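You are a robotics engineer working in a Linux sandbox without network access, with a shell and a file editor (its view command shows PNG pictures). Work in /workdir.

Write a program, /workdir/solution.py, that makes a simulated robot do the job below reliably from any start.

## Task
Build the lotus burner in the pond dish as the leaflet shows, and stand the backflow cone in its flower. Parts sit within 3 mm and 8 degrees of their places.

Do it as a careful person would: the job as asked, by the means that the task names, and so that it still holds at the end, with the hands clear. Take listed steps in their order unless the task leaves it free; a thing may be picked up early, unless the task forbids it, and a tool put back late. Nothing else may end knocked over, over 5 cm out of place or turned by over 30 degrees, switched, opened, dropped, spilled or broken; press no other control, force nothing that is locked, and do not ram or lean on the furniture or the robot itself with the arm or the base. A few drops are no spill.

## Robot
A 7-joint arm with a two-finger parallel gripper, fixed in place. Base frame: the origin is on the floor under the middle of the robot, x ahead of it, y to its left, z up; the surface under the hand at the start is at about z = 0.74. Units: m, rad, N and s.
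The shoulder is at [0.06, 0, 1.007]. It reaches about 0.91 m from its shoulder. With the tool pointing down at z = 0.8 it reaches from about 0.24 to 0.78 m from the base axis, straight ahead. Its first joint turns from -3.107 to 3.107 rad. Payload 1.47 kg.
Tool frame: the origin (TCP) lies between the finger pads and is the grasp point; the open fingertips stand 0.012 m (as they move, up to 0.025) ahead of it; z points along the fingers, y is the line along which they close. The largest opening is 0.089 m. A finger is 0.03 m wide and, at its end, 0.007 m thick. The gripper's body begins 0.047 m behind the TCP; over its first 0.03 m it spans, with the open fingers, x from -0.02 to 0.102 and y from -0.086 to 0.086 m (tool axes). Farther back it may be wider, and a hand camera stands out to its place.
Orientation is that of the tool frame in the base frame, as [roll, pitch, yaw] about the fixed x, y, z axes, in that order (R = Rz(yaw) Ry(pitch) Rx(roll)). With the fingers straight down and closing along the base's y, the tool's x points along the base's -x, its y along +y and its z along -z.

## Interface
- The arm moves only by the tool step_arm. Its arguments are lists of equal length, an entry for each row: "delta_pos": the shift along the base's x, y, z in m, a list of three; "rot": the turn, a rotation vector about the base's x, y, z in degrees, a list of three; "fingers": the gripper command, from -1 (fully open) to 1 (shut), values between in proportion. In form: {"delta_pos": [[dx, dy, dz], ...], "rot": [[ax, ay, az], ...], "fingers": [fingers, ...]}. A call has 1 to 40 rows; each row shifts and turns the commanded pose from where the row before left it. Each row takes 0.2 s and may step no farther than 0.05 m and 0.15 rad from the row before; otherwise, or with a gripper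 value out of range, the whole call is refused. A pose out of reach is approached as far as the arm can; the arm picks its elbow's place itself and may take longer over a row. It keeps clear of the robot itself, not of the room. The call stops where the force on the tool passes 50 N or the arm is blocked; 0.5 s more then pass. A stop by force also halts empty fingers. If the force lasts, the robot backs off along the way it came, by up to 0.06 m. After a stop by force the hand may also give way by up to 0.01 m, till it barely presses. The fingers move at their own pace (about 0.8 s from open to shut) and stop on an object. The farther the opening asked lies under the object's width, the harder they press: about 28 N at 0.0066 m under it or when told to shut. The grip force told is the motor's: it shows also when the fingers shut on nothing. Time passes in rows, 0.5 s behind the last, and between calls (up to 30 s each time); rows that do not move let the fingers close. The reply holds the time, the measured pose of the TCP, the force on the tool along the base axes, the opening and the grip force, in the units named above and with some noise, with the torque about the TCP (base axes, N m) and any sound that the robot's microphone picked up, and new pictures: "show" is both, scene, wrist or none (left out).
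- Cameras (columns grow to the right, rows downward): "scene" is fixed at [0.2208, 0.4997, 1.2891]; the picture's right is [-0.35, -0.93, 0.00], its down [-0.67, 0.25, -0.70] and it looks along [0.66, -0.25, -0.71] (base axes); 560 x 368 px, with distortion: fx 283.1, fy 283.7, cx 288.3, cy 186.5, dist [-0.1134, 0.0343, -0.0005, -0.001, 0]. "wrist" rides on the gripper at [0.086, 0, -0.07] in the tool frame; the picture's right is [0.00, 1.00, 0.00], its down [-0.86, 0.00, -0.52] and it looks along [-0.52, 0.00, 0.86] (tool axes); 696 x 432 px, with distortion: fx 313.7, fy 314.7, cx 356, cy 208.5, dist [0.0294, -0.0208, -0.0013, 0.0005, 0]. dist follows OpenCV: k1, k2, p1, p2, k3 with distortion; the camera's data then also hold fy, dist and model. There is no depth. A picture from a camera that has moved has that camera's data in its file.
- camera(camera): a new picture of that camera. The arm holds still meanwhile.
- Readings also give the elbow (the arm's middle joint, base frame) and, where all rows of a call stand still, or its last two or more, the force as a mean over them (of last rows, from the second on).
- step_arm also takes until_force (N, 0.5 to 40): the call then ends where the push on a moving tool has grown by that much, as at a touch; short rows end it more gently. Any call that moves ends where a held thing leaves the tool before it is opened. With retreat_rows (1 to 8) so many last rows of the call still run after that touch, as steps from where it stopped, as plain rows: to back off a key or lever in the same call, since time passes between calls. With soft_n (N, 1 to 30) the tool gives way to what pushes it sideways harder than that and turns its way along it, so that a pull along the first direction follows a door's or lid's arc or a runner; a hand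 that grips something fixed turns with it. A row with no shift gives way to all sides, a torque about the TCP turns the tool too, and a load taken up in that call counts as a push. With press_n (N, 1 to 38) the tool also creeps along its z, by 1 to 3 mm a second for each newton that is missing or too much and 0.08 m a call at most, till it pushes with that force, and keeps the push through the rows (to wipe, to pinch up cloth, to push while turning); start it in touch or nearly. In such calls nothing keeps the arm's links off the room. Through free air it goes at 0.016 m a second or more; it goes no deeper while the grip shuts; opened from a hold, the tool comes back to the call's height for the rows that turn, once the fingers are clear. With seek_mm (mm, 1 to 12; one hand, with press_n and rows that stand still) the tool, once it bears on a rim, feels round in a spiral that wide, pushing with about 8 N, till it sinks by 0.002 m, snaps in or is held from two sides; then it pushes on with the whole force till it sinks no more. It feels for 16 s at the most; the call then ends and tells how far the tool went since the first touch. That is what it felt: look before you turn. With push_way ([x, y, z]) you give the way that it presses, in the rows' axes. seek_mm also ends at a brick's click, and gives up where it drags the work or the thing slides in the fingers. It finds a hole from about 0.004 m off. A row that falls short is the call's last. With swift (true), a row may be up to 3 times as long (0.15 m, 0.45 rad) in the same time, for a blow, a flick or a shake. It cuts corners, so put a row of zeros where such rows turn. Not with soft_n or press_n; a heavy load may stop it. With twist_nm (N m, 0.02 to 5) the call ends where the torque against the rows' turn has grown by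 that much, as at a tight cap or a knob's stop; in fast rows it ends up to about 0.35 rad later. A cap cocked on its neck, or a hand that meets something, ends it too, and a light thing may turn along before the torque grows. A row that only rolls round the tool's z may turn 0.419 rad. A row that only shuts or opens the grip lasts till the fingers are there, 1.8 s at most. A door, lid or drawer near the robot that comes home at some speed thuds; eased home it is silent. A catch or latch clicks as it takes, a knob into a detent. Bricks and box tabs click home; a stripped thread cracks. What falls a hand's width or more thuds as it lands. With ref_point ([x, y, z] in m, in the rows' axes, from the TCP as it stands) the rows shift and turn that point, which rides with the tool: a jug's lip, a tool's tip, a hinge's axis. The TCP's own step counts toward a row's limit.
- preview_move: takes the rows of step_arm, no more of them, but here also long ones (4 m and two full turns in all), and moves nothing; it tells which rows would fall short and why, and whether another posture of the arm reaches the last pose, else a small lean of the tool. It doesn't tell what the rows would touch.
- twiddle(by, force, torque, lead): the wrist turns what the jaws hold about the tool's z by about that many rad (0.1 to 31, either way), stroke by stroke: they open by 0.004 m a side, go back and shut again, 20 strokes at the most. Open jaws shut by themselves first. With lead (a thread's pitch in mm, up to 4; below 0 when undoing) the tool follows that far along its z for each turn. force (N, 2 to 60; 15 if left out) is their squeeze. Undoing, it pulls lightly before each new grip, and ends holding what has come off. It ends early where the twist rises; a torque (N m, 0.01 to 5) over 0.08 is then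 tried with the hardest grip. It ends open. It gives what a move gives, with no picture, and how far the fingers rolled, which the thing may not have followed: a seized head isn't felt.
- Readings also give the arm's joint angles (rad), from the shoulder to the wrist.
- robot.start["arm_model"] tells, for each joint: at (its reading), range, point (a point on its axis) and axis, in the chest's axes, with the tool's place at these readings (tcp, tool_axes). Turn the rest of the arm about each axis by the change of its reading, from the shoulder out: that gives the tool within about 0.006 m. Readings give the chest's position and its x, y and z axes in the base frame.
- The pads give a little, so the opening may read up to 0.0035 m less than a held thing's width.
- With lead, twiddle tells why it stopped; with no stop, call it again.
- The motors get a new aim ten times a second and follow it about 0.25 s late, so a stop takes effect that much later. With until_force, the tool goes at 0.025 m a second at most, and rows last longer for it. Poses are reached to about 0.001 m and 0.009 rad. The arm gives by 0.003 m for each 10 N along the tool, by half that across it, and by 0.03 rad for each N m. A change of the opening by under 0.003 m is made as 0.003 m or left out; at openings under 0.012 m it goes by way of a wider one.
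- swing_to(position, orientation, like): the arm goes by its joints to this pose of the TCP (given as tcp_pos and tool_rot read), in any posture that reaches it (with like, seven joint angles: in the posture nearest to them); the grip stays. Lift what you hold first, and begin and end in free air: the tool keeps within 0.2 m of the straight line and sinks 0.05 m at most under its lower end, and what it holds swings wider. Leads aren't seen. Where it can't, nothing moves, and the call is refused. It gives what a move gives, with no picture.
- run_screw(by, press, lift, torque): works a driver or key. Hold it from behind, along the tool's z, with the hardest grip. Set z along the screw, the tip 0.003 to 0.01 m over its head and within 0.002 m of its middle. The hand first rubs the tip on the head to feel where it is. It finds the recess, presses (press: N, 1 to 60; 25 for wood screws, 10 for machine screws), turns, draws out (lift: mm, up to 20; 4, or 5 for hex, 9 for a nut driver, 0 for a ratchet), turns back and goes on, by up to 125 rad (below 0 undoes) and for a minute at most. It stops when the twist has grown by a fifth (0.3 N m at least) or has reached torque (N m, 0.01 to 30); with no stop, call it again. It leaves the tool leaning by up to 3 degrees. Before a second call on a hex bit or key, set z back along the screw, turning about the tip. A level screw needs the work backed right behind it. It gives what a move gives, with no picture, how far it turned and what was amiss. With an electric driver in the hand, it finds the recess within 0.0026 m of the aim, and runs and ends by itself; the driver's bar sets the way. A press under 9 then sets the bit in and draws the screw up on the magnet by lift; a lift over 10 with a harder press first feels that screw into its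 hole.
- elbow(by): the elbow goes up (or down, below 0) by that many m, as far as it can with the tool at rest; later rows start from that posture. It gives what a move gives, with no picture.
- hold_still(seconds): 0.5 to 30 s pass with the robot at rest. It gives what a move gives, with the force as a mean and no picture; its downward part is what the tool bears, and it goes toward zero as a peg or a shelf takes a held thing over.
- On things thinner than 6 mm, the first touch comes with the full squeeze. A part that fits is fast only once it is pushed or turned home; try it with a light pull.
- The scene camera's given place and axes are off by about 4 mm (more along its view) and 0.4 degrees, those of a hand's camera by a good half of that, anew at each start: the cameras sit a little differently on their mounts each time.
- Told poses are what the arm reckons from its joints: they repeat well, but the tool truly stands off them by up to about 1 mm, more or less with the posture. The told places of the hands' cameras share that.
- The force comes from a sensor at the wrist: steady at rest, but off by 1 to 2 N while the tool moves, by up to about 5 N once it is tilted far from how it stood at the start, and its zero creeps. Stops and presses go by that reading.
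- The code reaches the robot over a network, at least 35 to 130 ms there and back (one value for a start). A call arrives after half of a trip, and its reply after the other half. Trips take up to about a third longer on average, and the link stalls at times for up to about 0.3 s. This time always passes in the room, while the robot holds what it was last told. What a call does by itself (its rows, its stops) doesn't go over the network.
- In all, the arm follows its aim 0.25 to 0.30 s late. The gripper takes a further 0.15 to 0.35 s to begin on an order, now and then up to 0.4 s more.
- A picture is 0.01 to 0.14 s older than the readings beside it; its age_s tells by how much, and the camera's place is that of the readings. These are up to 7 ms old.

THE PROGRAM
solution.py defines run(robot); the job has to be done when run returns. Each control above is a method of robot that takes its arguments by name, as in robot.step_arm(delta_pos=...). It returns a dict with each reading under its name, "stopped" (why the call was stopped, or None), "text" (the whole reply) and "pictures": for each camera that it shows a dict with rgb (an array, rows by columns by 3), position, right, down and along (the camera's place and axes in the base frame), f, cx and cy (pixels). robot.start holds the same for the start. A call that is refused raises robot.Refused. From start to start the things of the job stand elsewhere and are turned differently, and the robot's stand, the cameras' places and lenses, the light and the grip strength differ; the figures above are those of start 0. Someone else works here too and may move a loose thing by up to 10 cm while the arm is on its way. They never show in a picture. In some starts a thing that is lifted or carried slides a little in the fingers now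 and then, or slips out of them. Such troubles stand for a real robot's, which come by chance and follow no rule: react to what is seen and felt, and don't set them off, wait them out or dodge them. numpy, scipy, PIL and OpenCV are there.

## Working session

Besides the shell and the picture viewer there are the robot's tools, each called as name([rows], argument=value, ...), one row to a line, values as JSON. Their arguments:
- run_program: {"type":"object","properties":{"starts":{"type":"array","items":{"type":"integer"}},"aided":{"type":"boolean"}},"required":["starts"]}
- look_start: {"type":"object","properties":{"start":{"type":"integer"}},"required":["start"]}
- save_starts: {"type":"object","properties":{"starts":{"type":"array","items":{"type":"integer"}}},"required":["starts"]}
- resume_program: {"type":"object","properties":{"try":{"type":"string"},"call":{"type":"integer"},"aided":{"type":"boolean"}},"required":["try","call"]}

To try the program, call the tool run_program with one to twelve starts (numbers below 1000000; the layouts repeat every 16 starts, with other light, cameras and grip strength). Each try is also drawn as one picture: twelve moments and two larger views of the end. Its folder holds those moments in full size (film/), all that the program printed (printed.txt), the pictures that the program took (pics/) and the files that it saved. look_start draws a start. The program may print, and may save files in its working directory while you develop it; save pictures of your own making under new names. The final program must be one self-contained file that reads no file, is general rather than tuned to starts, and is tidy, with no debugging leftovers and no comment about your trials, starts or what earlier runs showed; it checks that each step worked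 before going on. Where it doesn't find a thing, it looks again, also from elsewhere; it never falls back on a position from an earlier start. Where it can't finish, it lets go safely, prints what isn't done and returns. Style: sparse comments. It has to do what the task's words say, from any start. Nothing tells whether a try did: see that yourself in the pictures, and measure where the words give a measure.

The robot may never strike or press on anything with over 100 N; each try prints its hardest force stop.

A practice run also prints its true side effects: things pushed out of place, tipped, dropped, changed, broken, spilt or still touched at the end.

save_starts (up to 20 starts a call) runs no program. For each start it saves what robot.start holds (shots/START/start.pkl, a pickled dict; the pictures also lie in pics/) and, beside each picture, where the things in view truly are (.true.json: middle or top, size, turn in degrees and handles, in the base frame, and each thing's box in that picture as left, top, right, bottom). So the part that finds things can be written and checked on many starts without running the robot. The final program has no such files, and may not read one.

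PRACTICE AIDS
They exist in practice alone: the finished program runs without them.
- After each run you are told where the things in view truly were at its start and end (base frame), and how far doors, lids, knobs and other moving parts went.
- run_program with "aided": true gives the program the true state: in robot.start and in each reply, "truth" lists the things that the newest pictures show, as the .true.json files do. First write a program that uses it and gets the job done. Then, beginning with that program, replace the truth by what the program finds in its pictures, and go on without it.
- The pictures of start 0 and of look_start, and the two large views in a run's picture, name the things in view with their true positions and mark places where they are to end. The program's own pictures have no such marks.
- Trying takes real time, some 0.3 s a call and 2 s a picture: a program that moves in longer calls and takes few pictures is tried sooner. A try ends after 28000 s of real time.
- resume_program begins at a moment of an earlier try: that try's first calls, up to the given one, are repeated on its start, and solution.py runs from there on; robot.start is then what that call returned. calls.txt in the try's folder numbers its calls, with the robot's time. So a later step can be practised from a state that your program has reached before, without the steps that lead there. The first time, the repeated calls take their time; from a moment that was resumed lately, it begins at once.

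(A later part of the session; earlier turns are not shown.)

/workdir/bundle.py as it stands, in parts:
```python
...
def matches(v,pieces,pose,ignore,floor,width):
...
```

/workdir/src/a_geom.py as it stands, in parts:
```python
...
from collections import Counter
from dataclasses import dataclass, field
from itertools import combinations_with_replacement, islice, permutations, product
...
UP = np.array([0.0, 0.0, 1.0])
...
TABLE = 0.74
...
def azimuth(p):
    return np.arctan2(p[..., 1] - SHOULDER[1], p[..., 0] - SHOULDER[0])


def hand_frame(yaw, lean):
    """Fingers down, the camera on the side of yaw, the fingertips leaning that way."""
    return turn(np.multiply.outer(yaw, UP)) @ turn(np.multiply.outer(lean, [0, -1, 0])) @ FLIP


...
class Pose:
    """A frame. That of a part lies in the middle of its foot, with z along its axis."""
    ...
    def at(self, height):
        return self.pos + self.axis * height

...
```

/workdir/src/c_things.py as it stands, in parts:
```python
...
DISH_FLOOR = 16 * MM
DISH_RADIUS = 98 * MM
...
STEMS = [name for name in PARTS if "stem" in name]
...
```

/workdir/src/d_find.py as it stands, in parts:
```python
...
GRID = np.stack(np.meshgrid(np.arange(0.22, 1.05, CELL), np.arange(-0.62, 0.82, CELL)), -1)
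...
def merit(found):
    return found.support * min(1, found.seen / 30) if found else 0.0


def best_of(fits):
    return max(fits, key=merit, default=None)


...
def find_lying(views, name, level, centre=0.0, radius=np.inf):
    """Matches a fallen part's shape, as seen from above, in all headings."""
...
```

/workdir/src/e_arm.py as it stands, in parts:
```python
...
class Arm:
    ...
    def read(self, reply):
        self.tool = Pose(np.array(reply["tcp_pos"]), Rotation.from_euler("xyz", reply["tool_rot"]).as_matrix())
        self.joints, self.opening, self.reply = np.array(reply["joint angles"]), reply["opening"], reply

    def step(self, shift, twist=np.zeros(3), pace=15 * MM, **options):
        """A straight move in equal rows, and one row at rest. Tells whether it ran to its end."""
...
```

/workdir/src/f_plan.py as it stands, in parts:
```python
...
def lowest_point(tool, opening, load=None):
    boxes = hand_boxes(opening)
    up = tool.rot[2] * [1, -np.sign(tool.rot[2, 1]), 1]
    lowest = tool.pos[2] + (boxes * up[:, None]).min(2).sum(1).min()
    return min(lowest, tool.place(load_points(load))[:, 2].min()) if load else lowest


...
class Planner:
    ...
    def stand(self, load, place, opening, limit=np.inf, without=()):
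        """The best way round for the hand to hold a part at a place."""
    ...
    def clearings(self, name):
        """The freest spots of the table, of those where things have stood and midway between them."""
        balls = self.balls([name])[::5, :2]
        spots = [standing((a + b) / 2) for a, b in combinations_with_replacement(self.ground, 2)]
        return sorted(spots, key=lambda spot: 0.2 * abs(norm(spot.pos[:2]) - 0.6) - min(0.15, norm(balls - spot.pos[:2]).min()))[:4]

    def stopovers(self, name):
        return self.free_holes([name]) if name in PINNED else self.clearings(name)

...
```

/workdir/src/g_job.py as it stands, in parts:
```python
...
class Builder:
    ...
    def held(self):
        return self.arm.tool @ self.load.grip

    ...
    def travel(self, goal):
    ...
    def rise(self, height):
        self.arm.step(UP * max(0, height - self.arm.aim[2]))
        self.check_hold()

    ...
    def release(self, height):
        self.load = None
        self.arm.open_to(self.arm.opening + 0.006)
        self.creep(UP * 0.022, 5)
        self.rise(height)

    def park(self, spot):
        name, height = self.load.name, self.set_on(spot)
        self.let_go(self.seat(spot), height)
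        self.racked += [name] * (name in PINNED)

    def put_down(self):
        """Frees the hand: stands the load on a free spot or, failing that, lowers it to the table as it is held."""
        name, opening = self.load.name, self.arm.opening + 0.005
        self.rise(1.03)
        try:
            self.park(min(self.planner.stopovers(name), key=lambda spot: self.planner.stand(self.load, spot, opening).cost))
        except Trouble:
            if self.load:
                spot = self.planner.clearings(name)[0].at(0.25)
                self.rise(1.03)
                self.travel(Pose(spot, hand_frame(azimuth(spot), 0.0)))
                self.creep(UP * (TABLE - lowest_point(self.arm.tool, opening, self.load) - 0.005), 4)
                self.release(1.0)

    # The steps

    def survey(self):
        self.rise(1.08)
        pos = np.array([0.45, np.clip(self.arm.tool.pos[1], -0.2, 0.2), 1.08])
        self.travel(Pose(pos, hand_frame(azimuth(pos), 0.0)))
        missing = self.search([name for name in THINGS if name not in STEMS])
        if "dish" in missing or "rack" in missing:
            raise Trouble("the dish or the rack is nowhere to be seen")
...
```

```bash
cd /workdir && cat src/c_things.py src/d_find.py
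```

```text
# The things of the job. Their measures are in mm, from the middle of the foot.

SOCKETS = np.array([[30, -36, 0], [43, 7, 0], [13, 40, 0], [-30, 29, 0], [-52, -16, 0]]) * MM
SOCKET_TOP = 34 * MM
DISH_FLOOR = 16 * MM
DISH_RADIUS = 98 * MM
PIN = 14 * MM
RACK_HOLES = np.outer(np.arange(-2, 3), [45, 0, 0]) * MM
RACK_TOP = 20 * MM


def lathe(profile, n=32):
    return np.vstack([ring(r, z, n) for r, z in profile]) * MM


def balls_of(points, radius):
    return np.c_[points, np.full(len(points), radius)] * MM


def lattice(xs, ys, zs, spacing):
    return box(*[np.linspace(low, high, 1 + int(np.ceil((high - low) / spacing))) for low, high in (xs, ys, zs)])


@dataclass
class Thing:
    """Pieces to recognise it by, and balls (x, y, z, radius) to keep clear of."""
    pieces: list
    balls: np.ndarray


class Part(Thing):
    """A turned part. Pad spots are where its grip point may lie on the pads: across, and back from the tip.
    Rest is its tilt in degrees when it has fallen over."""

    def __init__(self, pieces, profile, colour, grip_height, grip_width, pad_spots, rest, lobes=0, sinks=PIN, push=8):
        self.profile = np.array(profile, float) * MM
        self.radius, self.height = self.profile.max(0)
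        self.colour, self.rest, self.lobes, self.sinks, self.push = colour, np.radians(rest), lobes, sinks, push
        self.grip_height, self.grip_width, self.pad_spots = grip_height * MM, grip_width * MM, np.array(pad_spots) * MM
        radii, heights = np.array(profile, float).T
        balls = []
        for z in np.linspace(0, heights[-1], int(heights[-1] / 4)):
            r = np.interp(z, heights, radii)
            balls.append(balls_of(ring(r - 1, z - 1, int(r)), 1) if r > 8 else balls_of([[0, 0, np.clip(z, r, heights[-1] - r)]], r))
        super().__init__(pieces, np.vstack(balls))

    def lying(self, xy, heading, level):
        """Its pose when it lies on a level with its middle over xy."""
        rot = tipped(heading, self.rest)
        rise = (self.profile @ [np.sin(self.rest), -np.cos(self.rest)]).max()
        return Pose(np.r_[xy - rot[:2, 2] * self.height / 2, level + rise], rot)


def stem(length):
    low, high = [(3.4, 0), (4, 1.5), (4, 14)], [(4, length - 14), (4, length - 1.5), (3.4, length)]
    shaft = [(6, 14), (6, length - 14)]
    pieces = [Piece("bamboo", lathe(profile)) for profile in (low, shaft, high)]
    pieces += [Piece("node", lathe([(6.1, z)]), "node", 2) for z in np.arange(29.4, length - 14, 30)]
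    return Part(pieces, low + shaft + high, "bamboo", length - 22, 12, [(0, 10), (6, 8), (-6, 8), (7, 4), (-7, 2), (7, 1)], 90)


def leaf(radius, colour, edge, rest):
    rim = radius * (1 + 0.029 * np.sin(7 * np.arange(56) * 2 * np.pi / 56))
    blade = lathe([(0.9 * radius, 19.8), (rim, 28.4), (rim - 0.35, 29.1)], 56)
    pieces = [Piece(edge, lathe([(8.7, 0), (8.7, 17)])), Piece(edge, blade)]
    profile = [(9, 0), (9, 17), (radius - 2.5, 19), (radius + 1, 29)]
    return Part(pieces, profile, colour, 27, 2 * radius + 1.2, [(0, 10)], rest, lobes=7, push=5)


def flower():
    outer = np.array([(16, -7, 23.8), (16, 7, 23.8), (17.5, 0, 23.8), (20.8, -6.8, 30.7), (20.8, 6.8, 30.7), (22.7, 0, 37.2)])
    inner = np.array([(13, -6, 24), (13, 6, 24), (17.4, -4.9, 33.1), (17.4, 4.9, 33.1), (19.6, 0, 37.1)])
    pieces = [Piece("stalk", lathe([(8.8, 0), (8.8, 17)])), Piece("pink", lathe([(12, 18), (17.6, 22.7), (17, 30)]), weight=0.6),
              Piece("gold", lathe([(11.6, 28)]), "inlay"), Piece("dot", lathe([(1.8, 22.2)]), "inlay", 2)]
    pieces += [Piece("pink", (inner if k % 2 else outer) @ turn(UP * (0.06 + k * np.pi / 8)).T * MM, weight=0.6) for k in range(16)]
    return Part(pieces, [(9, 0), (9, 17), (18, 22), (21.5, 31), (21.5, 36.5)], "pink", 31, 41.8, [(0, 10)], 69, lobes=8, push=5)


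def bud():
    pin, stalk = [(3.5, 0), (4, 1.5), (4, 14)], [(5.3, 14), (5.3, 49)]
    head = [(4.6, 49), (10, 54), (11.1, 62), (9.3, 71), (0.7, 81)]
    pieces = [Piece("stalk", lathe(pin)), Piece("stalk", lathe(stalk)), Piece("pink", lathe(head))]
    return Part(pieces, pin + stalk + head, "pink", 63, 21.3, [(0, 12), (0, 7)], 84.5, push=4)


def cone():
    profile = [(7.1, 0), (7.55, 15.8), (5.15, 27.4), (1.4, 34)]
    return Part([Piece("black", lathe(profile))], profile, "black", 20.5, 13, [(3, 2), (8, 2), (-3, 2), (-8, 2)], 93, sinks=6 * MM, push=4)


def dish():
    pieces = [Piece("glaze", lathe([(97.6, 26.7), (90.5, 11.3)], 96), weight=0.3),
              Piece("fish", ((ring(1, 0) * [14, 6.4, 0]) @ turn(UP * -0.38).T + [-24.4, -54.2, 16.8]) * MM, weight=0.4)]
    balls = [balls_of(ring(94, 24, 90), 4)] + [balls_of(ring(r, 10, int(r * 0.7)), 6) for r in range(5, 90, 10)]
    for socket in SOCKETS:
        pieces += [Piece("brass", lathe([(8.8, 16), (8.8, 34)]) + socket), Piece("black", lathe([(4.2, 32.5)]) + socket, "inlay")]
        balls.append(balls_of(ring(7, 32, 8) + socket / MM, 2))
    return Thing(pieces, np.vstack(balls))


def rack():
    pieces = [Piece("rack", box((-115, 115), (-30, 30), (0, 20)) * MM, weight=0.5)]
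    pieces += [Piece("black", lathe([(4.3, 20)]) + hole, "inlay") for hole in RACK_HOLES]
    return Thing(pieces, balls_of(lattice((-112, 112), (-27, 27), (17, 17), 8), 3))


def leaflet():
    back = turn([-np.pi / 6, 0, 0])
    sheet = lattice((-210, 210), (8, 8), (0, 300), 18) @ back.T
    prop = np.vstack([lattice((x, x), (0, 170), (0, 250), 20) for x in (-205, 205)])
    prop = prop[prop[:, 1] > prop[:, 2] * 0.58]
    return Thing([Piece("paper", box((-210, 210), (0,), (3, 300)) @ back.T * MM)], balls_of(np.vstack([sheet, prop]), 14))


def open_fingers():
    rim = [(15.2, 9.2), (12, 10.6), (-11, 10.6), (-13.8, 8.9), (-13.8, -24), (15.2, -24)]
    shapes = [(np.array([(x, y, z) for y in (44.35, 46.4) for x, z in rim]), 1), (box((0, 14.2), (46.4, 52.9), (-24, 11.8)), 1),
              (box((0, 8.4), (46.4, 58.2), (-24, -0.2)), 1), (box((-25, 22), (41, 75), (-50, -20)), 0)]
    return [Piece("hand", points * [MM, side * MM, MM], weight=weight) for side in (1, -1) for points, weight in shapes]


PARTS = {"short stem": stem(58), "medium stem": stem(88), "long stem": stem(118), "extra long stem": stem(148),
         "large leaf": leaf(28, "dark green", "dark rim", 48), "medium leaf": leaf(24, "green", "green rim", 56),
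         "small leaf": leaf(20, "yellow", "yellow rim", 65), "flower": flower(), "bud": bud(), "cone": cone()}
THINGS = {"leaflet": leaflet(), "dish": dish(), "rack": rack(), **PARTS}
STEMS = [name for name in PARTS if "stem" in name]
PINNED = [*STEMS, "bud"]

# The leaflet's steps in their order: each part, and the socket or the part that takes it.
STEPS = {"short stem": 0, "large leaf": "short stem", "medium stem": 1, "medium leaf": "medium stem",
         "long stem": 2, "small leaf": "long stem", "extra long stem": 3, "flower": "extra long stem",
         "bud": 4, "cone": "flower"}


def seat_on(host, pose):
    """The place of a part on a socket of the dish, or on another part, with that host at this pose."""
    if host in PARTS:
        return Pose(pose.at(22 * MM if host == "flower" else PARTS[host].height - PIN), pose.rot)
    return Pose(pose.place(SOCKETS[host] + UP * (SOCKET_TOP - PIN)), pose.rot)


def place_of(name, dish_pose):
    host = STEPS[name]
    return seat_on(host, place_of(host, dish_pose) if host in PARTS else dish_pose)


def stack_of(name):
    """The parts that stand on one socket with this one, from the lowest up."""
    while STEPS[name] in PARTS:
        name = STEPS[name]
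    stack = [name]
    for part, host in STEPS.items():
        stack += [part] * (host == stack[-1])
    return stack


def fingertip(opening):
    """How far the fingertips stand ahead of the TCP."""
    return np.sqrt(0.055 ** 2 - (opening / 2 - 0.009) ** 2) - 0.0297


def hand_boxes(opening):
    """Half of the hand, that with y over 0, as boxes in the tool frame: each axis from low to high."""
    w, tip = opening / 2 / MM, fingertip(opening) / MM
    return np.array([
        [(-16, 16), (w, w + 8), (tip - 40, tip)], [(-10, 10), (w, w + 14), (tip - 40, tip - 12)],
        [(-16, 16), (w, w + 30), (tip - 52, tip - 40)], [(-14, 14), (w, w + 50), (tip - 90, tip - 52)],
        [(-26, 26), (-53, 53), (-85, -46)], [(-38, 38), (-55, 55), (-190, -85)], [(-50, 50), (-50, 50), (-300, -190)],
        [(-59, -30), (-18, 18), (-127, -85)], [(72, 113), (-18, 18), (-103, -66)], [(30, 80), (-8, 8), (-135, -85)]]) * MM


def finger_pieces(opening):
    return [Piece("hand", box(*spans) * [1, side, 1]) for spans in hand_boxes(opening)[:4] for side in (1, -1)]


# Finding things

CELL = 2 * MM
GRID = np.stack(np.meshgrid(np.arange(0.22, 1.05, CELL), np.arange(-0.62, 0.82, CELL)), -1)
LEVEL = np.eye(3)[:2]


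def plan_view(views, colour, z, ignore=()):
    """The likeness to a colour on a level, seen from above and averaged over the views that show each spot."""
    points = np.dstack([GRID, np.full(GRID.shape[:2], z)])
    total, count = np.zeros((2, *GRID.shape[:2]), np.float32)
    for view in views:
        px = view.project(points)
        shown = view.inside(px) & (sample(view.free_range(ignore), px) > view.range_to(points))
        total += shown * sample(view.likeness(colour), px)
        count += shown
    return total / np.maximum(count, 1)


def disc_mean(image, radius):
    n = int(radius / CELL)
    kernel = (np.hypot(*np.mgrid[-n:n + 1, -n:n + 1]) <= radius / CELL).astype(np.float32)
    return cv2.filter2D(image, -1, kernel / kernel.sum(), borderType=cv2.BORDER_CONSTANT)


def peaks_of(score, least, apart, count=3):
    score = score.copy()
    for _ in range(count):
        at = np.unravel_index(score.argmax(), score.shape)
        if score[at] < least:
            return
        yield GRID[at]
        score[norm(GRID - GRID[at]) < apart] = 0


def merit(found):
    return found.support * min(1, found.seen / 30) if found else 0.0


def best_of(fits):
    return max(fits, key=merit, default=None)


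def calibrate(pictures, tool):
    """The error of the camera's mount, from where the open fingers appear. The tool's pose is that of the last picture."""
    views = [View(picture) for picture in pictures]
    camera = tool.inverse() @ views[-1].camera
    for view in views:
        view.camera = camera
    found = fit(views, open_fingers(), Pose(np.zeros(3)), freedoms(np.eye(3) * 0.002, np.eye(3) * 0.003), camera.pos, floor=-1)
    return camera.inverse() @ found.pose.inverse() @ camera if found.good(0.35, 100) else None


def fit_flat(views, name, guess, shift, twist, tries=600):
    return fit(views, THINGS[name].pieces, guess, freedoms(LEVEL * shift, [UP * twist]), ignore=[name], tries=tries)


def find_leaflet(views):
    paper, wood = (plan_view(views, colour, TABLE + 0.003, ["leaflet"]) for colour in ("paper", "wood"))
    across, ahead = np.meshgrid(*[np.arange(-120, 121) * CELL] * 2)
    best = (0.0, None)
    for yaw in np.radians(np.arange(-150, -29, 4)):
        x, y = across * np.cos(yaw) + ahead * np.sin(yaw), ahead * np.cos(yaw) - across * np.sin(yaw)
        behind, before = (((np.abs(x) < 0.21) & (side * y > 0) & (side * y < 0.02)).astype(np.float32) for side in (1, -1))
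        beyond = ((np.abs(x) > 0.21) & (np.abs(x) < 0.235) & (np.abs(y) < 0.02)).astype(np.float32)
        score = (np.minimum(cv2.filter2D(paper, -1, behind), cv2.filter2D(1 - paper, -1, before))
                 + cv2.filter2D(wood - paper, -1, beyond) * 0.5) / behind.sum()
        if score.max() > best[0]:
            best = score.max(), standing(GRID.reshape(-1, 2)[score.argmax()], yaw)
    if best[0] > 0.2:
        return fit_flat(views, "leaflet", best[1], 0.008, 0.04)


def find_dish(views):
    glaze = plan_view(views, "glaze", TABLE + 0.022, ["dish"])
    fits = []
    for xy in peaks_of(disc_mean(glaze, DISH_RADIUS), 0.15, 0.12, 2):
        rim = fit(views, THINGS["dish"].pieces[:1], standing(xy), freedoms(LEVEL * 0.012), ignore=["dish"]).pose
        yaws = np.radians(np.arange(0, 360, 3))
        marks = [("brass", SOCKETS + UP * SOCKET_TOP, 6 * MM), ("fish", np.array([[-24, -54, 17]]) * MM, 4 * MM)]
        score = np.zeros(len(yaws))
        for view, (colour, centres, radius) in product(views, marks):
            points = (centres[:, None] + ring(radius, 0, 8)).reshape(-1, 3) @ turn(np.outer(yaws, UP)).transpose(0, 2, 1) + rim.pos
            px = view.project(points)
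            shown = view.inside(px) & (sample(view.free_range(["dish"]), px) > view.range_to(points))
            score += (shown * sample(view.likeness(colour), px)).sum(1) * (2 if colour == "fish" else 1)
        fits.append(fit_flat(views, "dish", standing(rim.pos, yaws[score.argmax()]), 0.003, 0.05))
    return best_of(fits)


def find_rack(views):
    wood = plan_view(views, "rack", TABLE + RACK_TOP - 0.004, ["rack", *STEMS])
    fits = []
    for xy in peaks_of(disc_mean(wood, 0.03), 0.4, 0.15, 2):
        spots = GRID[(disc_mean(wood, 0.008) > 0.5) & (norm(GRID - xy) < 0.24)].astype(np.float32)
        for _ in range(2):
            centre = spots.mean(0)
            way = np.linalg.eigh(np.cov((spots - centre).T))[1][:, 1]
            spots = spots[np.abs((spots - centre) @ [-way[1], way[0]]) < 0.045]
        for end, side in zip(np.percentile(spots @ way, [0.5, 99.5]), (1, -1)):
            middle = centre + way * (end + side * 0.113 - centre @ way)
            fits.append(fit_flat(views, "rack", standing(middle, np.arctan2(way[1], way[0])), 0.005, 0.05))
    return best_of(fits)


def fit_planted(views, name, seat, tries=300, play=1.2 * MM):
    """A stem with its pin in a hole of the rack."""
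    free = freedoms([*LEVEL * play, UP * 0.3 * MM], LEVEL * 0.006)
    return fit(views, PARTS[name].pieces, seat, free, seat.at(PIN), [name], seat.pos[2] + PIN + 0.5 * MM, tries)


def fit_built(views, name, guess, socket):
    """A part of the burner: its stem may lean a little in the socket."""
    part = PARTS[name]
    free = freedoms(np.eye(3) * 0.7 * MM, [*LEVEL * 0.025] + [guess.axis * 2.0 / max(part.lobes, 1)] * bool(part.lobes))
    floor = guess.pos[2] + (15 * MM if name == "cone" else 0 if part.lobes else PIN + 0.5 * MM)
    return fit(views, part.pieces, guess, free, guess.pos - guess.axis * (guess.pos - socket)[2], [name, STEPS[name]], floor, 500)


def rack_seats(rack_pose):
    return [standing(hole, z=TABLE + RACK_TOP - PIN) for hole in rack_pose.place(RACK_HOLES)]


def find_planted(views, seats, names):
    """Which part stands in which hole: the choice that explains the most of the outlines."""
    fits = [[fit_planted(views, name, seat, 0) for seat in seats] for name in names]
    gains = np.array([[(found.support - 0.25) * found.seen for found in row] for row in fits])
    holes = max(permutations(range(len(seats)), len(names)), key=lambda holes: gains[range(len(names)), holes].sum())
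    return {name: row[hole] for name, row, hole in zip(names, fits, holes)}


def fit_standing(views, name, guess, shift=2 * MM, tries=300):
    part = PARTS[name]
    free = freedoms([*LEVEL * shift, UP * 0.3 * MM], [UP * 2.0 / part.lobes] if part.lobes else [])
    return fit(views, part.pieces, guess, free, ignore=[name], tries=tries)


def find_standing(views, name):
    part = PARTS[name]
    likeness = plan_view(views, part.colour, TABLE + part.grip_height - 0.003, [name])
    score = disc_mean(likeness, part.radius) - 0.6 * disc_mean(likeness, part.radius * 2)
    fits = [fit_standing(views, name, standing(xy), 4 * MM) for xy in peaks_of(score, 0.12, 0.03, 4)]
    return best_of(fits)


def fit_lying(views, name, guess, shift=2 * MM, tries=300):
    part = PARTS[name]
    turns = [UP * 2.5 * shift / part.height, np.cross(UP, guess.axis) * 0.02] + [guess.axis * 2.0 / max(part.lobes, 1)] * bool(part.lobes)
    return fit(views, part.pieces, guess, freedoms([*LEVEL * shift, UP * 0.5 * MM], turns), guess.at(part.height / 2), [name, "dish"], tries=tries)


def find_lying(views, name, level, centre=0.0, radius=np.inf):
    """Matches a fallen part's shape, as seen from above, in all headings."""
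    part = PARTS[name]
    solids = [(part.colour if "leaf" in name else piece.colour, piece.points) for piece in part.pieces if piece.role == "solid"]
    z = part.lying(np.zeros(2), 0, level).at(part.height / 2)[2]
    maps = {colour: plan_view(views, colour, z, [name, "dish"] if level > TABLE else [name]) * (norm(GRID - centre) < radius)
            for colour in dict(solids)}
    matches = []
    for heading in np.radians(np.arange(0, 180, 4) if name in STEMS else np.arange(0, 360, 15)):
        pose, shapes = part.lying(np.zeros(2), heading, level), {colour: np.zeros((91, 91), np.float32) for colour in maps}
        for colour, points in solids:
            cv2.fillConvexPoly(shapes[colour], cv2.convexHull(np.round(pose.place(points)[:, :2] / CELL + 45).astype(np.int32)), 1)
        halos = {colour: cv2.dilate(shape, np.ones((9, 9))) - shape for colour, shape in shapes.items()}
        score = sum(cv2.filter2D(maps[colour], -1, shape - halos[colour] * shape.sum() / halos[colour].sum()) for colour, shape in shapes.items())
        matches += [(score.max() / sum(shapes.values()).sum(), GRID.reshape(-1, 2)[score.argmax()], heading)]
    matches = sorted(matches, key=lambda match: -match[0])[:24 if "leaf" in name else 8]
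    fits = [fit_lying(views, name, part.lying(xy, heading, level), 4 * MM, 150) for score, xy, heading in matches if score > 0.05]
    return best_of(fits)


def find_loose(views, name, dish_pose):
    """A part that stands or lies on the table, or lies in the dish."""
    upright = find_standing(views, name)
    if merit(upright) > 0.72:
        return upright
    fits = [find_lying(views, name, TABLE), find_lying(views, name, TABLE + DISH_FLOOR, dish_pose.pos[:2], DISH_RADIUS)]
    return best_of(fits) if merit(best_of(fits)) > merit(upright) + 0.08 else upright


def fit_in_pads(view, name, tool, guess, shifts, pivot, scale=1.0, floor=0.0, tries=900):
    """Between the pads a part can tip, but hardly roll."""
    part, y = PARTS[name], tool.rot[:, 1]
    turns = [y * 0.09, np.cross(y, guess.axis) * (0.015 if name in STEMS else 0.06)] + [guess.axis * 0.15] * bool(part.lobes)
    ignore = [name] if name == "cone" else [name, "hand"]
    return fit([view], part.pieces, guess, freedoms(shifts, np.array(turns) * scale), guess.at(pivot), ignore, floor, tries)


def fit_held(view, name, tool, guess, floor=0.0, margin=0.015):
    """Where a part lies in the hand: as it did, unless a slide explains the picture better by some margin."""
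    height, (x, y, z) = PARTS[name].grip_height, tool.rot.T
    slides = np.array([2.5 * x, 2.5 * z, 0.7 * y]) * MM
    kept = fit_in_pads(view, name, tool, guess, slides * [[0.1], [0.1], [0.6]], height, 0.1, floor, 0)
    slid = fit_in_pads(view, name, tool, guess, slides, height, 1, floor)
    if angle_between(slid.pose.axis, guess.axis) > 0.08 or slid.support < 0.3:
        slid = best_of([slid, fit_in_pads(view, name, tool, slid.pose, slides * 1.3, height, 1.3, floor, 1500)])
    gain = slid.support - kept.support
    return slid if gain > 0.06 or (gain > margin and norm(slid.pose.pos - kept.pose.pos) > 1.2 * MM) else kept


def fit_bearing(view, name, tool, guess, level):
    """A held part whose foot bears on a rim. The rim's level tells how far off the foot is."""
    sight, y = guess.pos - view.camera.pos, tool.rot[:, 1]
    foot = guess.pos + sight * (level - guess.pos[2]) / sight[2]
    guess = Pose(foot, swing_between(guess.axis, unit(guess.at(PARTS[name].grip_height) - foot)) @ guess.rot)
    return fit_in_pads(view, name, tool, guess, np.array([3 * np.cross(y, UP), 1.2 * y, 0.6 * UP]) * MM, 0, tries=1500)
```

```bash
cd /workdir && cat src/e_arm.py src/f_plan.py
```

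```text
# The arm

class Trouble(Exception):
    """A step has not worked."""


class Kinematics:
    def __init__(self, start):
        model, chest = start["arm_model"], Pose(np.array(start["chest position"]), np.array(start["chest axes"]).T)
        self.zero, self.limits = np.array(model["at"]), np.array(model["range"])
        self.points, self.axes = chest.place(model["point"]), unit(np.array(model["axis"]) @ chest.rot.T)
        self.tool = chest @ Pose(np.array(model["tcp"]), Rotation.from_matrix(np.array(model["tool_axes"]).T).as_matrix())

    def forward(self, q):
        rot, shift = np.tile(np.eye(3), (len(q), 1, 1)), np.zeros((len(q), 3))
        points, axes = [], []
        for i in range(7):
            points.append(rot @ self.points[i] + shift)
            axes.append(rot @ self.axes[i])
            rot = rot @ turn(np.outer(q[:, i] - self.zero[i], self.axes[i]))
            shift = points[-1] - rot @ self.points[i]
        return rot @ self.tool.pos + shift, rot @ self.tool.rot, np.stack(points, 1), np.stack(axes, 1)

    def solve(self, tools):
        """The joint angles, with the elbow up, for these poses of the tool, and which of them are within reach."""
        pos, rot = np.array([tool.pos for tool in tools]), np.array([tool.rot for tool in tools])
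        q = np.tile([0, 0.4, 0, 1.6, 0, 1.0, 0], (len(pos), 1))
        q[:, 0] = azimuth(pos)
        q[:, 6] = np.clip(wrap(q[:, 0] - np.arctan2(rot[:, 0, 1], -rot[:, 1, 1])), -2.9, 2.9)
        free = [0, 1, 3, 4, 5, 6]
        for _ in range(25):
            at, facing, points, axes = self.forward(q)
            error = np.c_[pos - at, 0.3 * turn_between(facing, rot)]
            jacobian = np.concatenate([np.cross(axes, at[:, None] - points), 0.3 * axes], 2)[:, free]
            step = np.linalg.solve(jacobian @ jacobian.transpose(0, 2, 1) + 1e-4 * np.eye(6), jacobian @ error[..., None])[..., 0]
            q[:, free] += step * np.minimum(1, 0.4 / (np.abs(step).max(1, keepdims=True) + 1e-9))
            q = np.clip(q, *self.limits.T)
        reached = (norm(error) < MM) & (np.abs(q[:, [4, 6]]).max(1) < 2.8) & (q[:, 3] > 0.6) & (q[:, 3] < 3.0) & (q[:, 5] > -1.55)
        return q, reached

    def strain(self, *stages):
        """For moves through these stages, each a list of poses: 0 if easy, more near the arm's limits, else infinite."""
        q, reached = (array.reshape(len(stages), -1, *array.shape[1:]) for array in self.solve(sum(stages, [])))
        excess = [2 * (np.abs(q[..., 6]) - 2), 6 * (0.45 - np.abs(q[..., 5])), 3 * (1 - q[..., 3]), 5 * (q[..., 3] - 2.7)]
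        smooth = np.abs(np.diff(q, axis=0)).max((0, 2), initial=0) < 0.9
        return np.where(reached.all(0) & smooth, np.maximum(excess, 0).sum(0).max(0), np.inf)

    def sweep(self, start, end):
        """The poses of the tool on the way from one set of joint angles to another."""
        pos, rot = self.forward(np.linspace(start, end, 4 + int(np.abs(end - start) @ [40, 40, 20, 25, 15, 15, 6])))[:2]
        return list(map(Pose, pos, rot))


class Arm:
    def __init__(self, robot):
        self.robot, self.kinematics = robot, Kinematics(robot.start)
        self.fingers = -1.0
        self.read(robot.start)
        self.aim = self.tool.pos

    def read(self, reply):
        self.tool = Pose(np.array(reply["tcp_pos"]), Rotation.from_euler("xyz", reply["tool_rot"]).as_matrix())
        self.joints, self.opening, self.reply = np.array(reply["joint angles"]), reply["opening"], reply

    def step(self, shift, twist=np.zeros(3), pace=15 * MM, **options):
        """A straight move in equal rows, and one row at rest. Tells whether it ran to its end."""
        count = int(min(38, np.ceil(max(norm(shift) / pace, norm(twist) / 0.08))))
        shares = np.r_[np.full(count, 1 / max(count, 1)), 0]
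        try:
            self.read(self.robot.step_arm(delta_pos=np.outer(shares, shift).tolist(), rot=np.outer(shares, np.degrees(twist)).tolist(),
                                          fingers=[self.fingers] * len(shares), **options))
        except self.robot.Refused as refusal:
            raise Trouble(f"a move is refused ({refusal})") from None
        self.aim = self.aim + shift
        arrived = not self.reply["stopped"] and norm(self.aim - self.tool.pos) < 7 * MM
        if not arrived:
            self.aim = self.tool.pos
        return arrived

    def move(self, goal, **options):
        arrived = self.step(goal.pos - self.aim, turn_between(self.tool.rot, goal.rot), **options)
        if arrived and norm(goal.pos - self.tool.pos) > MM:
            arrived = self.step(0.8 * (goal.pos - self.tool.pos), **options)
        return arrived

    def swing(self, joints, goal, leg=1.1):
        """Goes by the joints, in legs so short that the way is the one that was checked."""
        stops = np.linspace(self.joints, joints, 2 + int(np.abs(joints - self.joints).max() / leg))[1:]
        poses = list(map(Pose, *self.kinematics.forward(stops)[:2]))[:-1] + [goal]
        for like, pose in zip(stops, poses):
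            try:
                self.read(self.robot.swing_to(position=pose.pos.tolist(), like=like.tolist(),
                                              orientation=Rotation.from_matrix(pose.rot).as_euler("xyz").tolist()))
            except self.robot.Refused:
                return leg > 0.5 and self.swing(joints, goal, leg / 2)
            arrived = not self.reply["stopped"] and norm(pose.pos - self.tool.pos) < 7 * MM
            self.aim = pose.pos if arrived else self.tool.pos
            if not arrived:
                return False
        return True

    def open_to(self, width):
        self.fingers = float(np.clip(1 - 2 * width / FULL_OPEN, -1, 1))
        self.step(np.zeros(3))

    def picture(self):
        self.step(np.zeros(3), show="wrist")
        return self.reply["pictures"]["wrist"]


# Planning

LEANS = np.radians([0, 8, -8, 16, -16, 24, -24, 32, -32, 40, 48, 56])
STEEP_LEANS = np.radians(np.arange(-66, 83, 6))
CORNER_SPOTS = np.array([(0, 10), (6, 6), (-6, 6), (9, 2), (-9, 2), (-12, 2)]) * MM
YAWS = np.radians(np.arange(-165, 166, 15))
CAMERA = np.array([0.086, 0.0, -0.07])
SIGHT = 0.33


@dataclass
class Load:
    """A part and its pose in the tool frame."""
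    name: str
    grip: Pose


@dataclass
class Stand:
    """Where the tool holds a part at its place, and how far it comes straight down to that."""
    cost: float
    tool: Pose = None
    lift: float = 0.0

    @property
    def top(self):
        return self.tool.shifted(UP * self.lift)


def load_points(load):
    part = PARTS[load.name]
    return load.grip.place(np.vstack([ring(r, z, 6) for r, z in part.profile]))


def lowest_point(tool, opening, load=None):
    boxes = hand_boxes(opening)
    up = tool.rot[2] * [1, -np.sign(tool.rot[2, 1]), 1]
    lowest = tool.pos[2] + (boxes * up[:, None]).min(2).sum(1).min()
    return min(lowest, tool.place(load_points(load))[:, 2].min()) if load else lowest


def clearance(tools, opening, balls, load=None):
    """The least gap between the hand, with its load, and the balls or the table, over these poses of the tool."""
    boxes = hand_boxes(opening)
    middles, halves = boxes.mean(2), np.diff(boxes)[..., 0] / 2
    gap = 0.05
    for tool in tools:
        gap = min(gap, lowest_point(tool, opening, load) - TABLE)
        local = (balls[:, :3] - tool.pos) @ tool.rot
        if load:
            part, own = PARTS[load.name], load.grip.inverse().place(local)
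            over = np.c_[norm(own[:, :2]) - part.radius, np.abs(own[:, 2] - part.height / 2) - part.height / 2]
            gap = (norm(np.maximum(over, 0)) - balls[:, 3]).min(initial=gap)
        local[:, 1] = np.abs(local[:, 1])
        near = (np.abs(local - [0.025, 0, -0.14]) < [0.14, 0.14, 0.21]).all(1)
        over = np.abs(local[near, None] - middles) - halves
        apart = norm(np.maximum(over, 0)) + np.minimum(over.max(2), 0)
        gap = (apart - balls[near, 3:]).min(initial=gap)
    return gap


def crowding(gap):
    return np.inf if gap < 0.5 * MM else 2 * max(0, 1 - gap / 0.015) + 8 * max(0, 1 - gap / 0.006)


class Planner:
    def __init__(self, kinematics, poses):
        self.kinematics, self.poses = kinematics, poses
        self.ground = []

    def balls(self, without=()):
        sets = [np.c_[pose.place(THINGS[name].balls[:, :3]), THINGS[name].balls[:, 3]]
                for name, pose in self.poses.items() if name not in without]
        return np.vstack(sets + [np.zeros((0, 4))])

    def stand(self, load, place, opening, limit=np.inf, without=()):
        """The best way round for the hand to hold a part at a place."""
        balls, low = self.balls([load.name, *without]), self.balls([load.name, "leaflet", *without])
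        ceiling = (low[:, 2] + low[:, 3])[norm(low[:, :2] - place.pos[:2]) < 0.1].max(initial=TABLE)
        lift = max(0.065, ceiling + 0.02 - place.pos[2])
        first = place @ load.grip.inverse()
        if place.fallen:
            tools, costs = [first, first.turned(turn(place.axis * np.pi), place.pos)], 0
        else:
            outward = azimuth(place.pos) - np.arctan2(first.rot[0, 1], -first.rot[1, 1])
            tools, costs = [first.turned(turn(UP * (outward + yaw)), place.pos) for yaw in YAWS], 0.3 * np.abs(YAWS)
        costs = costs + self.kinematics.strain(tools, [tool.shifted(UP * (lift + 0.01)) for tool in tools])
        best = Stand(limit)
        for k in np.argsort(costs):
            if costs[k] >= best.cost:
                break
            line = [tools[k].shifted(UP * z) for z in np.arange(0, lift + 0.01, 0.01)]
            cost = costs[k] + crowding(clearance(line[:1], opening, balls))
            if cost < best.cost:
                cost += crowding(min(0.05, clearance(line[2:], opening + 0.006, balls))) + self.blindness(line[2], place, load.name)
                if cost < best.cost:
                    best = Stand(cost, tools[k], lift)
        return best if best.tool else Stand(np.inf)

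    def blindness(self, tool, place, name):
        """The cost of other parts standing in the camera's way."""
        balls = self.balls([name, STEPS[name], "dish", "rack", "leaflet"])
        camera, spot = tool.place(CAMERA), place.at(PIN)
        along = np.clip((balls[:, :3] - spot) @ (camera - spot) / norm(camera - spot) ** 2, 0, 1)
        gap = (norm(spot + np.outer(along, camera - spot) - balls[:, :3]) - balls[:, 3]).min(initial=1)
        return 1.5 * np.clip(1 - gap / 0.012, 0, 1)

    @staticmethod
    def grips(name, fallen):
        """The ways to hold a part, with their costs: a camera that looks along it tells little."""
        part = PARTS[name]
        leans, spots = (STEEP_LEANS, CORNER_SPOTS) if fallen else (LEANS, part.pad_spots)
        for lean, (k, (across, back)) in product(leans, enumerate(spots)):
            if not fallen or abs(abs(lean) - part.rest) < 1:
                rot = hand_frame(0.0, lean)
                tool = Pose(UP * part.grip_height - rot @ [across, 0, fingertip(part.grip_width) - back], rot)
                yield (1.5 * k if fallen else 0.25 * k + 8 * max(0, lean - 0.3)) + 1.5 * abs(lean), Load(name, tool.inverse())

    def transfer(self, name, target, limit=np.inf):
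        """A grip that serves both for taking a part and for setting it: its cost, the load and the stand for taking it."""
        part, pose, best = PARTS[name], self.poses[name], (limit, None, None)
        source = standing(pose.at(part.grip_height), z=pose.pos[2])
        if pose.fallen:
            source = Pose(pose.pos, tipped(np.arctan2(pose.axis[1], pose.axis[0]), pose.tilt))
        for cost, load in sorted(self.grips(name, pose.fallen), key=lambda grip: grip[0]):
            if cost >= best[0]:
                break
            take = self.stand(load, source, part.grip_width + 0.014, best[0] - cost)
            if take.tool:
                cost += take.cost + self.stand(load, target, part.grip_width + 0.005, best[0] - cost - take.cost).cost
                if cost < best[0]:
                    best = cost, load, take
        return best

    def free_holes(self, without=()):
        others = [pose for name, pose in self.poses.items() if name in PARTS and name not in without]
        return [seat for seat in rack_seats(self.poses["rack"]) if all(norm(seat.pos - pose.pos) > 0.02 for pose in others)]

    def clearings(self, name):
        """The freest spots of the table, of those where things have stood and midway between them."""
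        balls = self.balls([name])[::5, :2]
        spots = [standing((a + b) / 2) for a, b in combinations_with_replacement(self.ground, 2)]
        return sorted(spots, key=lambda spot: 0.2 * abs(norm(spot.pos[:2]) - 0.6) - min(0.15, norm(balls - spot.pos[:2]).min()))[:4]

    def stopovers(self, name):
        return self.free_holes([name]) if name in PINNED else self.clearings(name)

    def first_move(self, name, target):
        """A part and a spot to stand it on first, if that makes the way of this one to its target much easier."""
        source = self.poses[name]
        best = self.transfer(name, target)[0] - 2, None, None
        if source.fallen:
            for spot in self.stopovers(name):
                cost, load, _ = self.transfer(name, spot, best[0])
                if load:
                    best = cost, name, spot
        elif name in STEMS:
            neighbours = [other for other in STEMS if other in self.poses and 0 < norm(self.poses[other].pos - source.pos) < 0.06]
            for other, seat in product(neighbours, self.free_holes()):
                if best[0] > 4 and norm(seat.pos - source.pos) > 0.06:
                    after = Planner(self.kinematics, {**self.poses, other: seat})
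                    cost = after.transfer(name, target)[0] + 0.3 * self.transfer(other, seat)[0]
                    if cost < best[0]:
                        best = cost, other, seat
        return best[1:]

    def viewpoints(self, aim, distance, slants, cost):
        """Poses of the tool from which the camera looks at a point, in the order of a cost of the tool's pose and the line of sight."""
        balls, tools, costs = self.balls(), [], []
        for heading, slant, facing in product(np.radians(np.arange(-180, 180, 20)), slants, (1, -1)):
            sight = turn(UP * heading) @ [np.sin(slant), 0, -np.cos(slant)]
            rot = hand_frame(heading + np.pi * (facing < 0), SIGHT + facing * slant)
            tool = Pose(aim - distance * sight - rot @ CAMERA, rot)
            if lowest_point(tool, FULL_OPEN) > aim[2] + 0.4 * distance and clearance([tool], FULL_OPEN, balls) > 0.04:
                tools.append(tool)
                costs.append(cost(tool, sight))
        costs = costs + self.kinematics.strain(tools) if tools else []
        return [tools[k] for k in np.argsort(costs) if costs[k] < np.inf]

    def routes(self, tool, joints, goal, opening, load):
        """Clear ways to a pose by the arm's joints, as lists of joint angles with their poses: the plainest first."""
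        balls = self.balls([load.name] if load else [])
        least = min(0.02, 0.7 * clearance([tool, goal], opening, balls, load))
        hubs = [[self.hub(end, rise, reach) for end in (tool, goal)] for rise in (0.04, 0.1, 0.17) for reach in (0.7, 0.55, 0.45)]
        for vias in [[]] + [vias for pair in hubs for vias in (pair[:1], pair[1:], pair)]:
            stops = vias + [goal]
            q, reached = self.kinematics.solve(stops)
            sweeps = (self.kinematics.sweep(start, end) for start, end in zip([joints, *q], q))
            if reached.all() and all(clearance(sweep, opening, balls, load) >= least for sweep in sweeps):
                yield list(zip(q, stops))

    @staticmethod
    def hub(tool, rise, reach):
        return tool.shifted(UP * rise + np.r_[tool.pos[:2], 0] * (min(1, reach / norm(tool.pos[:2])) - 1))
```

```bash
cd /workdir && cat e_rec.py && cat rep.py score.py && python3 - <<'E'
import re
p='src/d_find.py'; s=open(p).read()
s=s.replace('''        matches += [(score.max() / sum(shapes.values()).sum(), GRID.reshape(-1, 2)[score.argmax()], heading)]
''','''        xy = GRID.reshape(-1, 2)[score.argmax()]
        if name in STEMS and np.cos(heading - azimuth(xy)) > 0:
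            heading += np.pi  # Its ends are alike; the nearer one is easier to hold.
        matches.append((score.max() / sum(shapes.values()).sum(), xy, heading))
''')
s=s.replace('''    fits = [find_lying(views, name, TABLE), find_lying(views, name, TABLE + DISH_FLOOR, dish_pose.pos[:2], DISH_RADIUS)]
    return best_of(fits) if merit(best_of(fits)) > merit(upright) + 0.08 else upright
''','''    in_dish = dish_pose and find_lying(views, name, TABLE + DISH_FLOOR, dish_pose.pos[:2], DISH_RADIUS)
    fallen = best_of([find_lying(views, name, TABLE), in_dish])
    return fallen if merit(fallen) > merit(upright) + 0.08 else upright
''')
s=s.replace('''key=lambda holes: gains[range(len(names)), holes].sum())''','''key=lambda holes: gains[range(len(names)), holes].sum(), default=())''')
open(p,'w').write(s)
p='src/g_job.py'; s=open(p).read()
a=s.index('    def put_down(self):'); b=s.index('    # The steps')
s=s[:a]+'''    def put_down(self):
        """Frees the hand: stands the load on a free spot or, failing that, lowers it to the table as it is held."""
        load, opening = self.load, self.arm.opening + 0.005
        with suppress(Trouble):
            self.rise(1.03)
            self.park(min(self.planner.stopovers(load.name), key=lambda spot: self.planner.stand(load, spot, opening).cost))
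        if self.load:
            spot = self.planner.clearings(load.name)[0].at(0.25)
            with suppress(Trouble):
                self.rise(1.03)
                self.travel(Pose(spot, hand_frame(azimuth(spot), 0.0)))
            self.arm.step(UP * (TABLE - lowest_point(self.arm.tool, opening, load) - 0.005), until_force=4)
            self.release(1.0)

'''+s[b:]
open(p,'w').write(s)
p='src/a_geom.py'; s=open(p).read()
s=s.replace('from dataclasses','from contextlib import suppress\nfrom dataclasses')
open(p,'w').write(s)
E
./build.sh
```

```text
"""offline: can fallen parts be recovered?"""
from pv import *
import lib
from multiprocessing import Pool
kin=Kinematics(lib.start(100))
def one(k):
    rng=np.random.default_rng(k); name=list(PARTS)[k%10]; run=f'017_start{101+k//10%7}'; L=pickle.load(open(f'runs/{run}/log.pkl','rb'))
    e=[e for e in L if e['held']==name and name not in e['racked']][-1]; P={n:Pose(*v) for n,v in e['poses'].items()}; pl=Planner(kin,P); pl.ground=[Pose(*v).pos[:2] for v in L[5]['poses'].values()]
    B=pl.balls()
    while True:
        xy=rng.uniform([.38,-.35],[.8,.55]); p=PARTS[name].lying(xy,rng.uniform(0,6.3),TABLE)
        if .4<norm(xy)<.8 and min(norm(B[:,:2]-p.at(h)[:2]).min() for h in np.linspace(0,PARTS[name].height,5))>.04: break
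    P[name]=p; t=time.process_time(); tg=place_of(name,P['dish']); c0,l0,_=pl.transfer(name,tg); o,spot=pl.first_move(name,tg); c,l,st=pl.transfer(name,spot) if o else (c0,l0,_)
    lean=lambda l:f'{np.degrees(np.arctan2(*(l.grip.axis*[1,1,-1])[[0,2]])):.0f}' if l else '-'
    route=None
    if l:
        s2=pl.stand(l,spot or tg,PARTS[name].grip_width+.005); del P[name]; route=next(pl.routes(st.top,kin.solve([st.top])[0][0],s2.top,PARTS[name].grip_width,l),None)
    return name,f"{'park' if o else 'dir' if l else 'NONE'}{lean(l)}/{c:.0f}"+('' if route or not l else ' NOROUTE'),time.process_time()-t
with Pool(2) as p: R=p.map(one,range(int(sys.argv[1])))
for n in PARTS: print(n.ljust(16),' '.join(r[1] for r in R if r[0]==n),f'max {max(r[2] for r in R if r[0]==n):.0f}s')
"""rep.py NNN : one line per run of that batch + notable trace lines"""
import sys,glob,re,pickle,numpy as np
from dev import *
S=load(); from sol import *
for d in sorted(sum([glob.glob(f'runs/{b}_start*') for b in sys.argv[1].split(',')],[]),key=lambda d:int(d.split('start')[1])):
    T=open(d+'/trace.txt').read().split('\n'); cur=''; notes=[]; ins=0
    for l in T:
        w=l.split()
        if len(w)<3: continue
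        if w[2]=='add': cur=' '.join(w[3:]); ins=0
        if w[2]=='sits_on' or 'stopped in row' in l: pass
        if re.search(r'BAD|EXC|False|find_again|put_back|locate|out of reach|refus',l) and not (cur in('','short stem') and ('find_' in l or 'locate' in l)): notes.append(f'   {cur[:8]}: '+re.sub(r' +',' ',l)[:130])
    if "drop" in T[0]: continue
    print(d[5:],'pics',sum('PIC' in l for l in T),T[-2][:40],open(d+'/printed.txt').read().strip().split('\n')[-1][:60],'notes',len(notes))
    for n in notes[:int(sys.argv[2]) if len(sys.argv)>2 else 8]: print(n)
"""score.py NNN : last known true offsets (mm/deg) of each part from its place"""
from e_find import *
for d in sorted(sum([glob.glob(f'runs/{b}_start*') for b in sys.argv[1].split(',')],[]),key=lambda d:int(d.split('start')[1])):
    L=pickle.load(open(d+'/log.pkl','rb')); T={}
    for e in L: T.update(truth(e))
    D=tpose(T['dish']); o=[]
    for n in STEPS:
        t=T[n]; off=norm(np.array(t['centre'])-place_of(n,D).at(t['size'][2]/2 if t['tilt']<2 else PARTS[n].height/2))*1000
        o.append(f"{off:.1f}/{t['tilt']}"+'!'*int(off>2.4 or t['tilt']>4))
    print(d[5:].ljust(14),' '.join(o))
1493 solution.py
```

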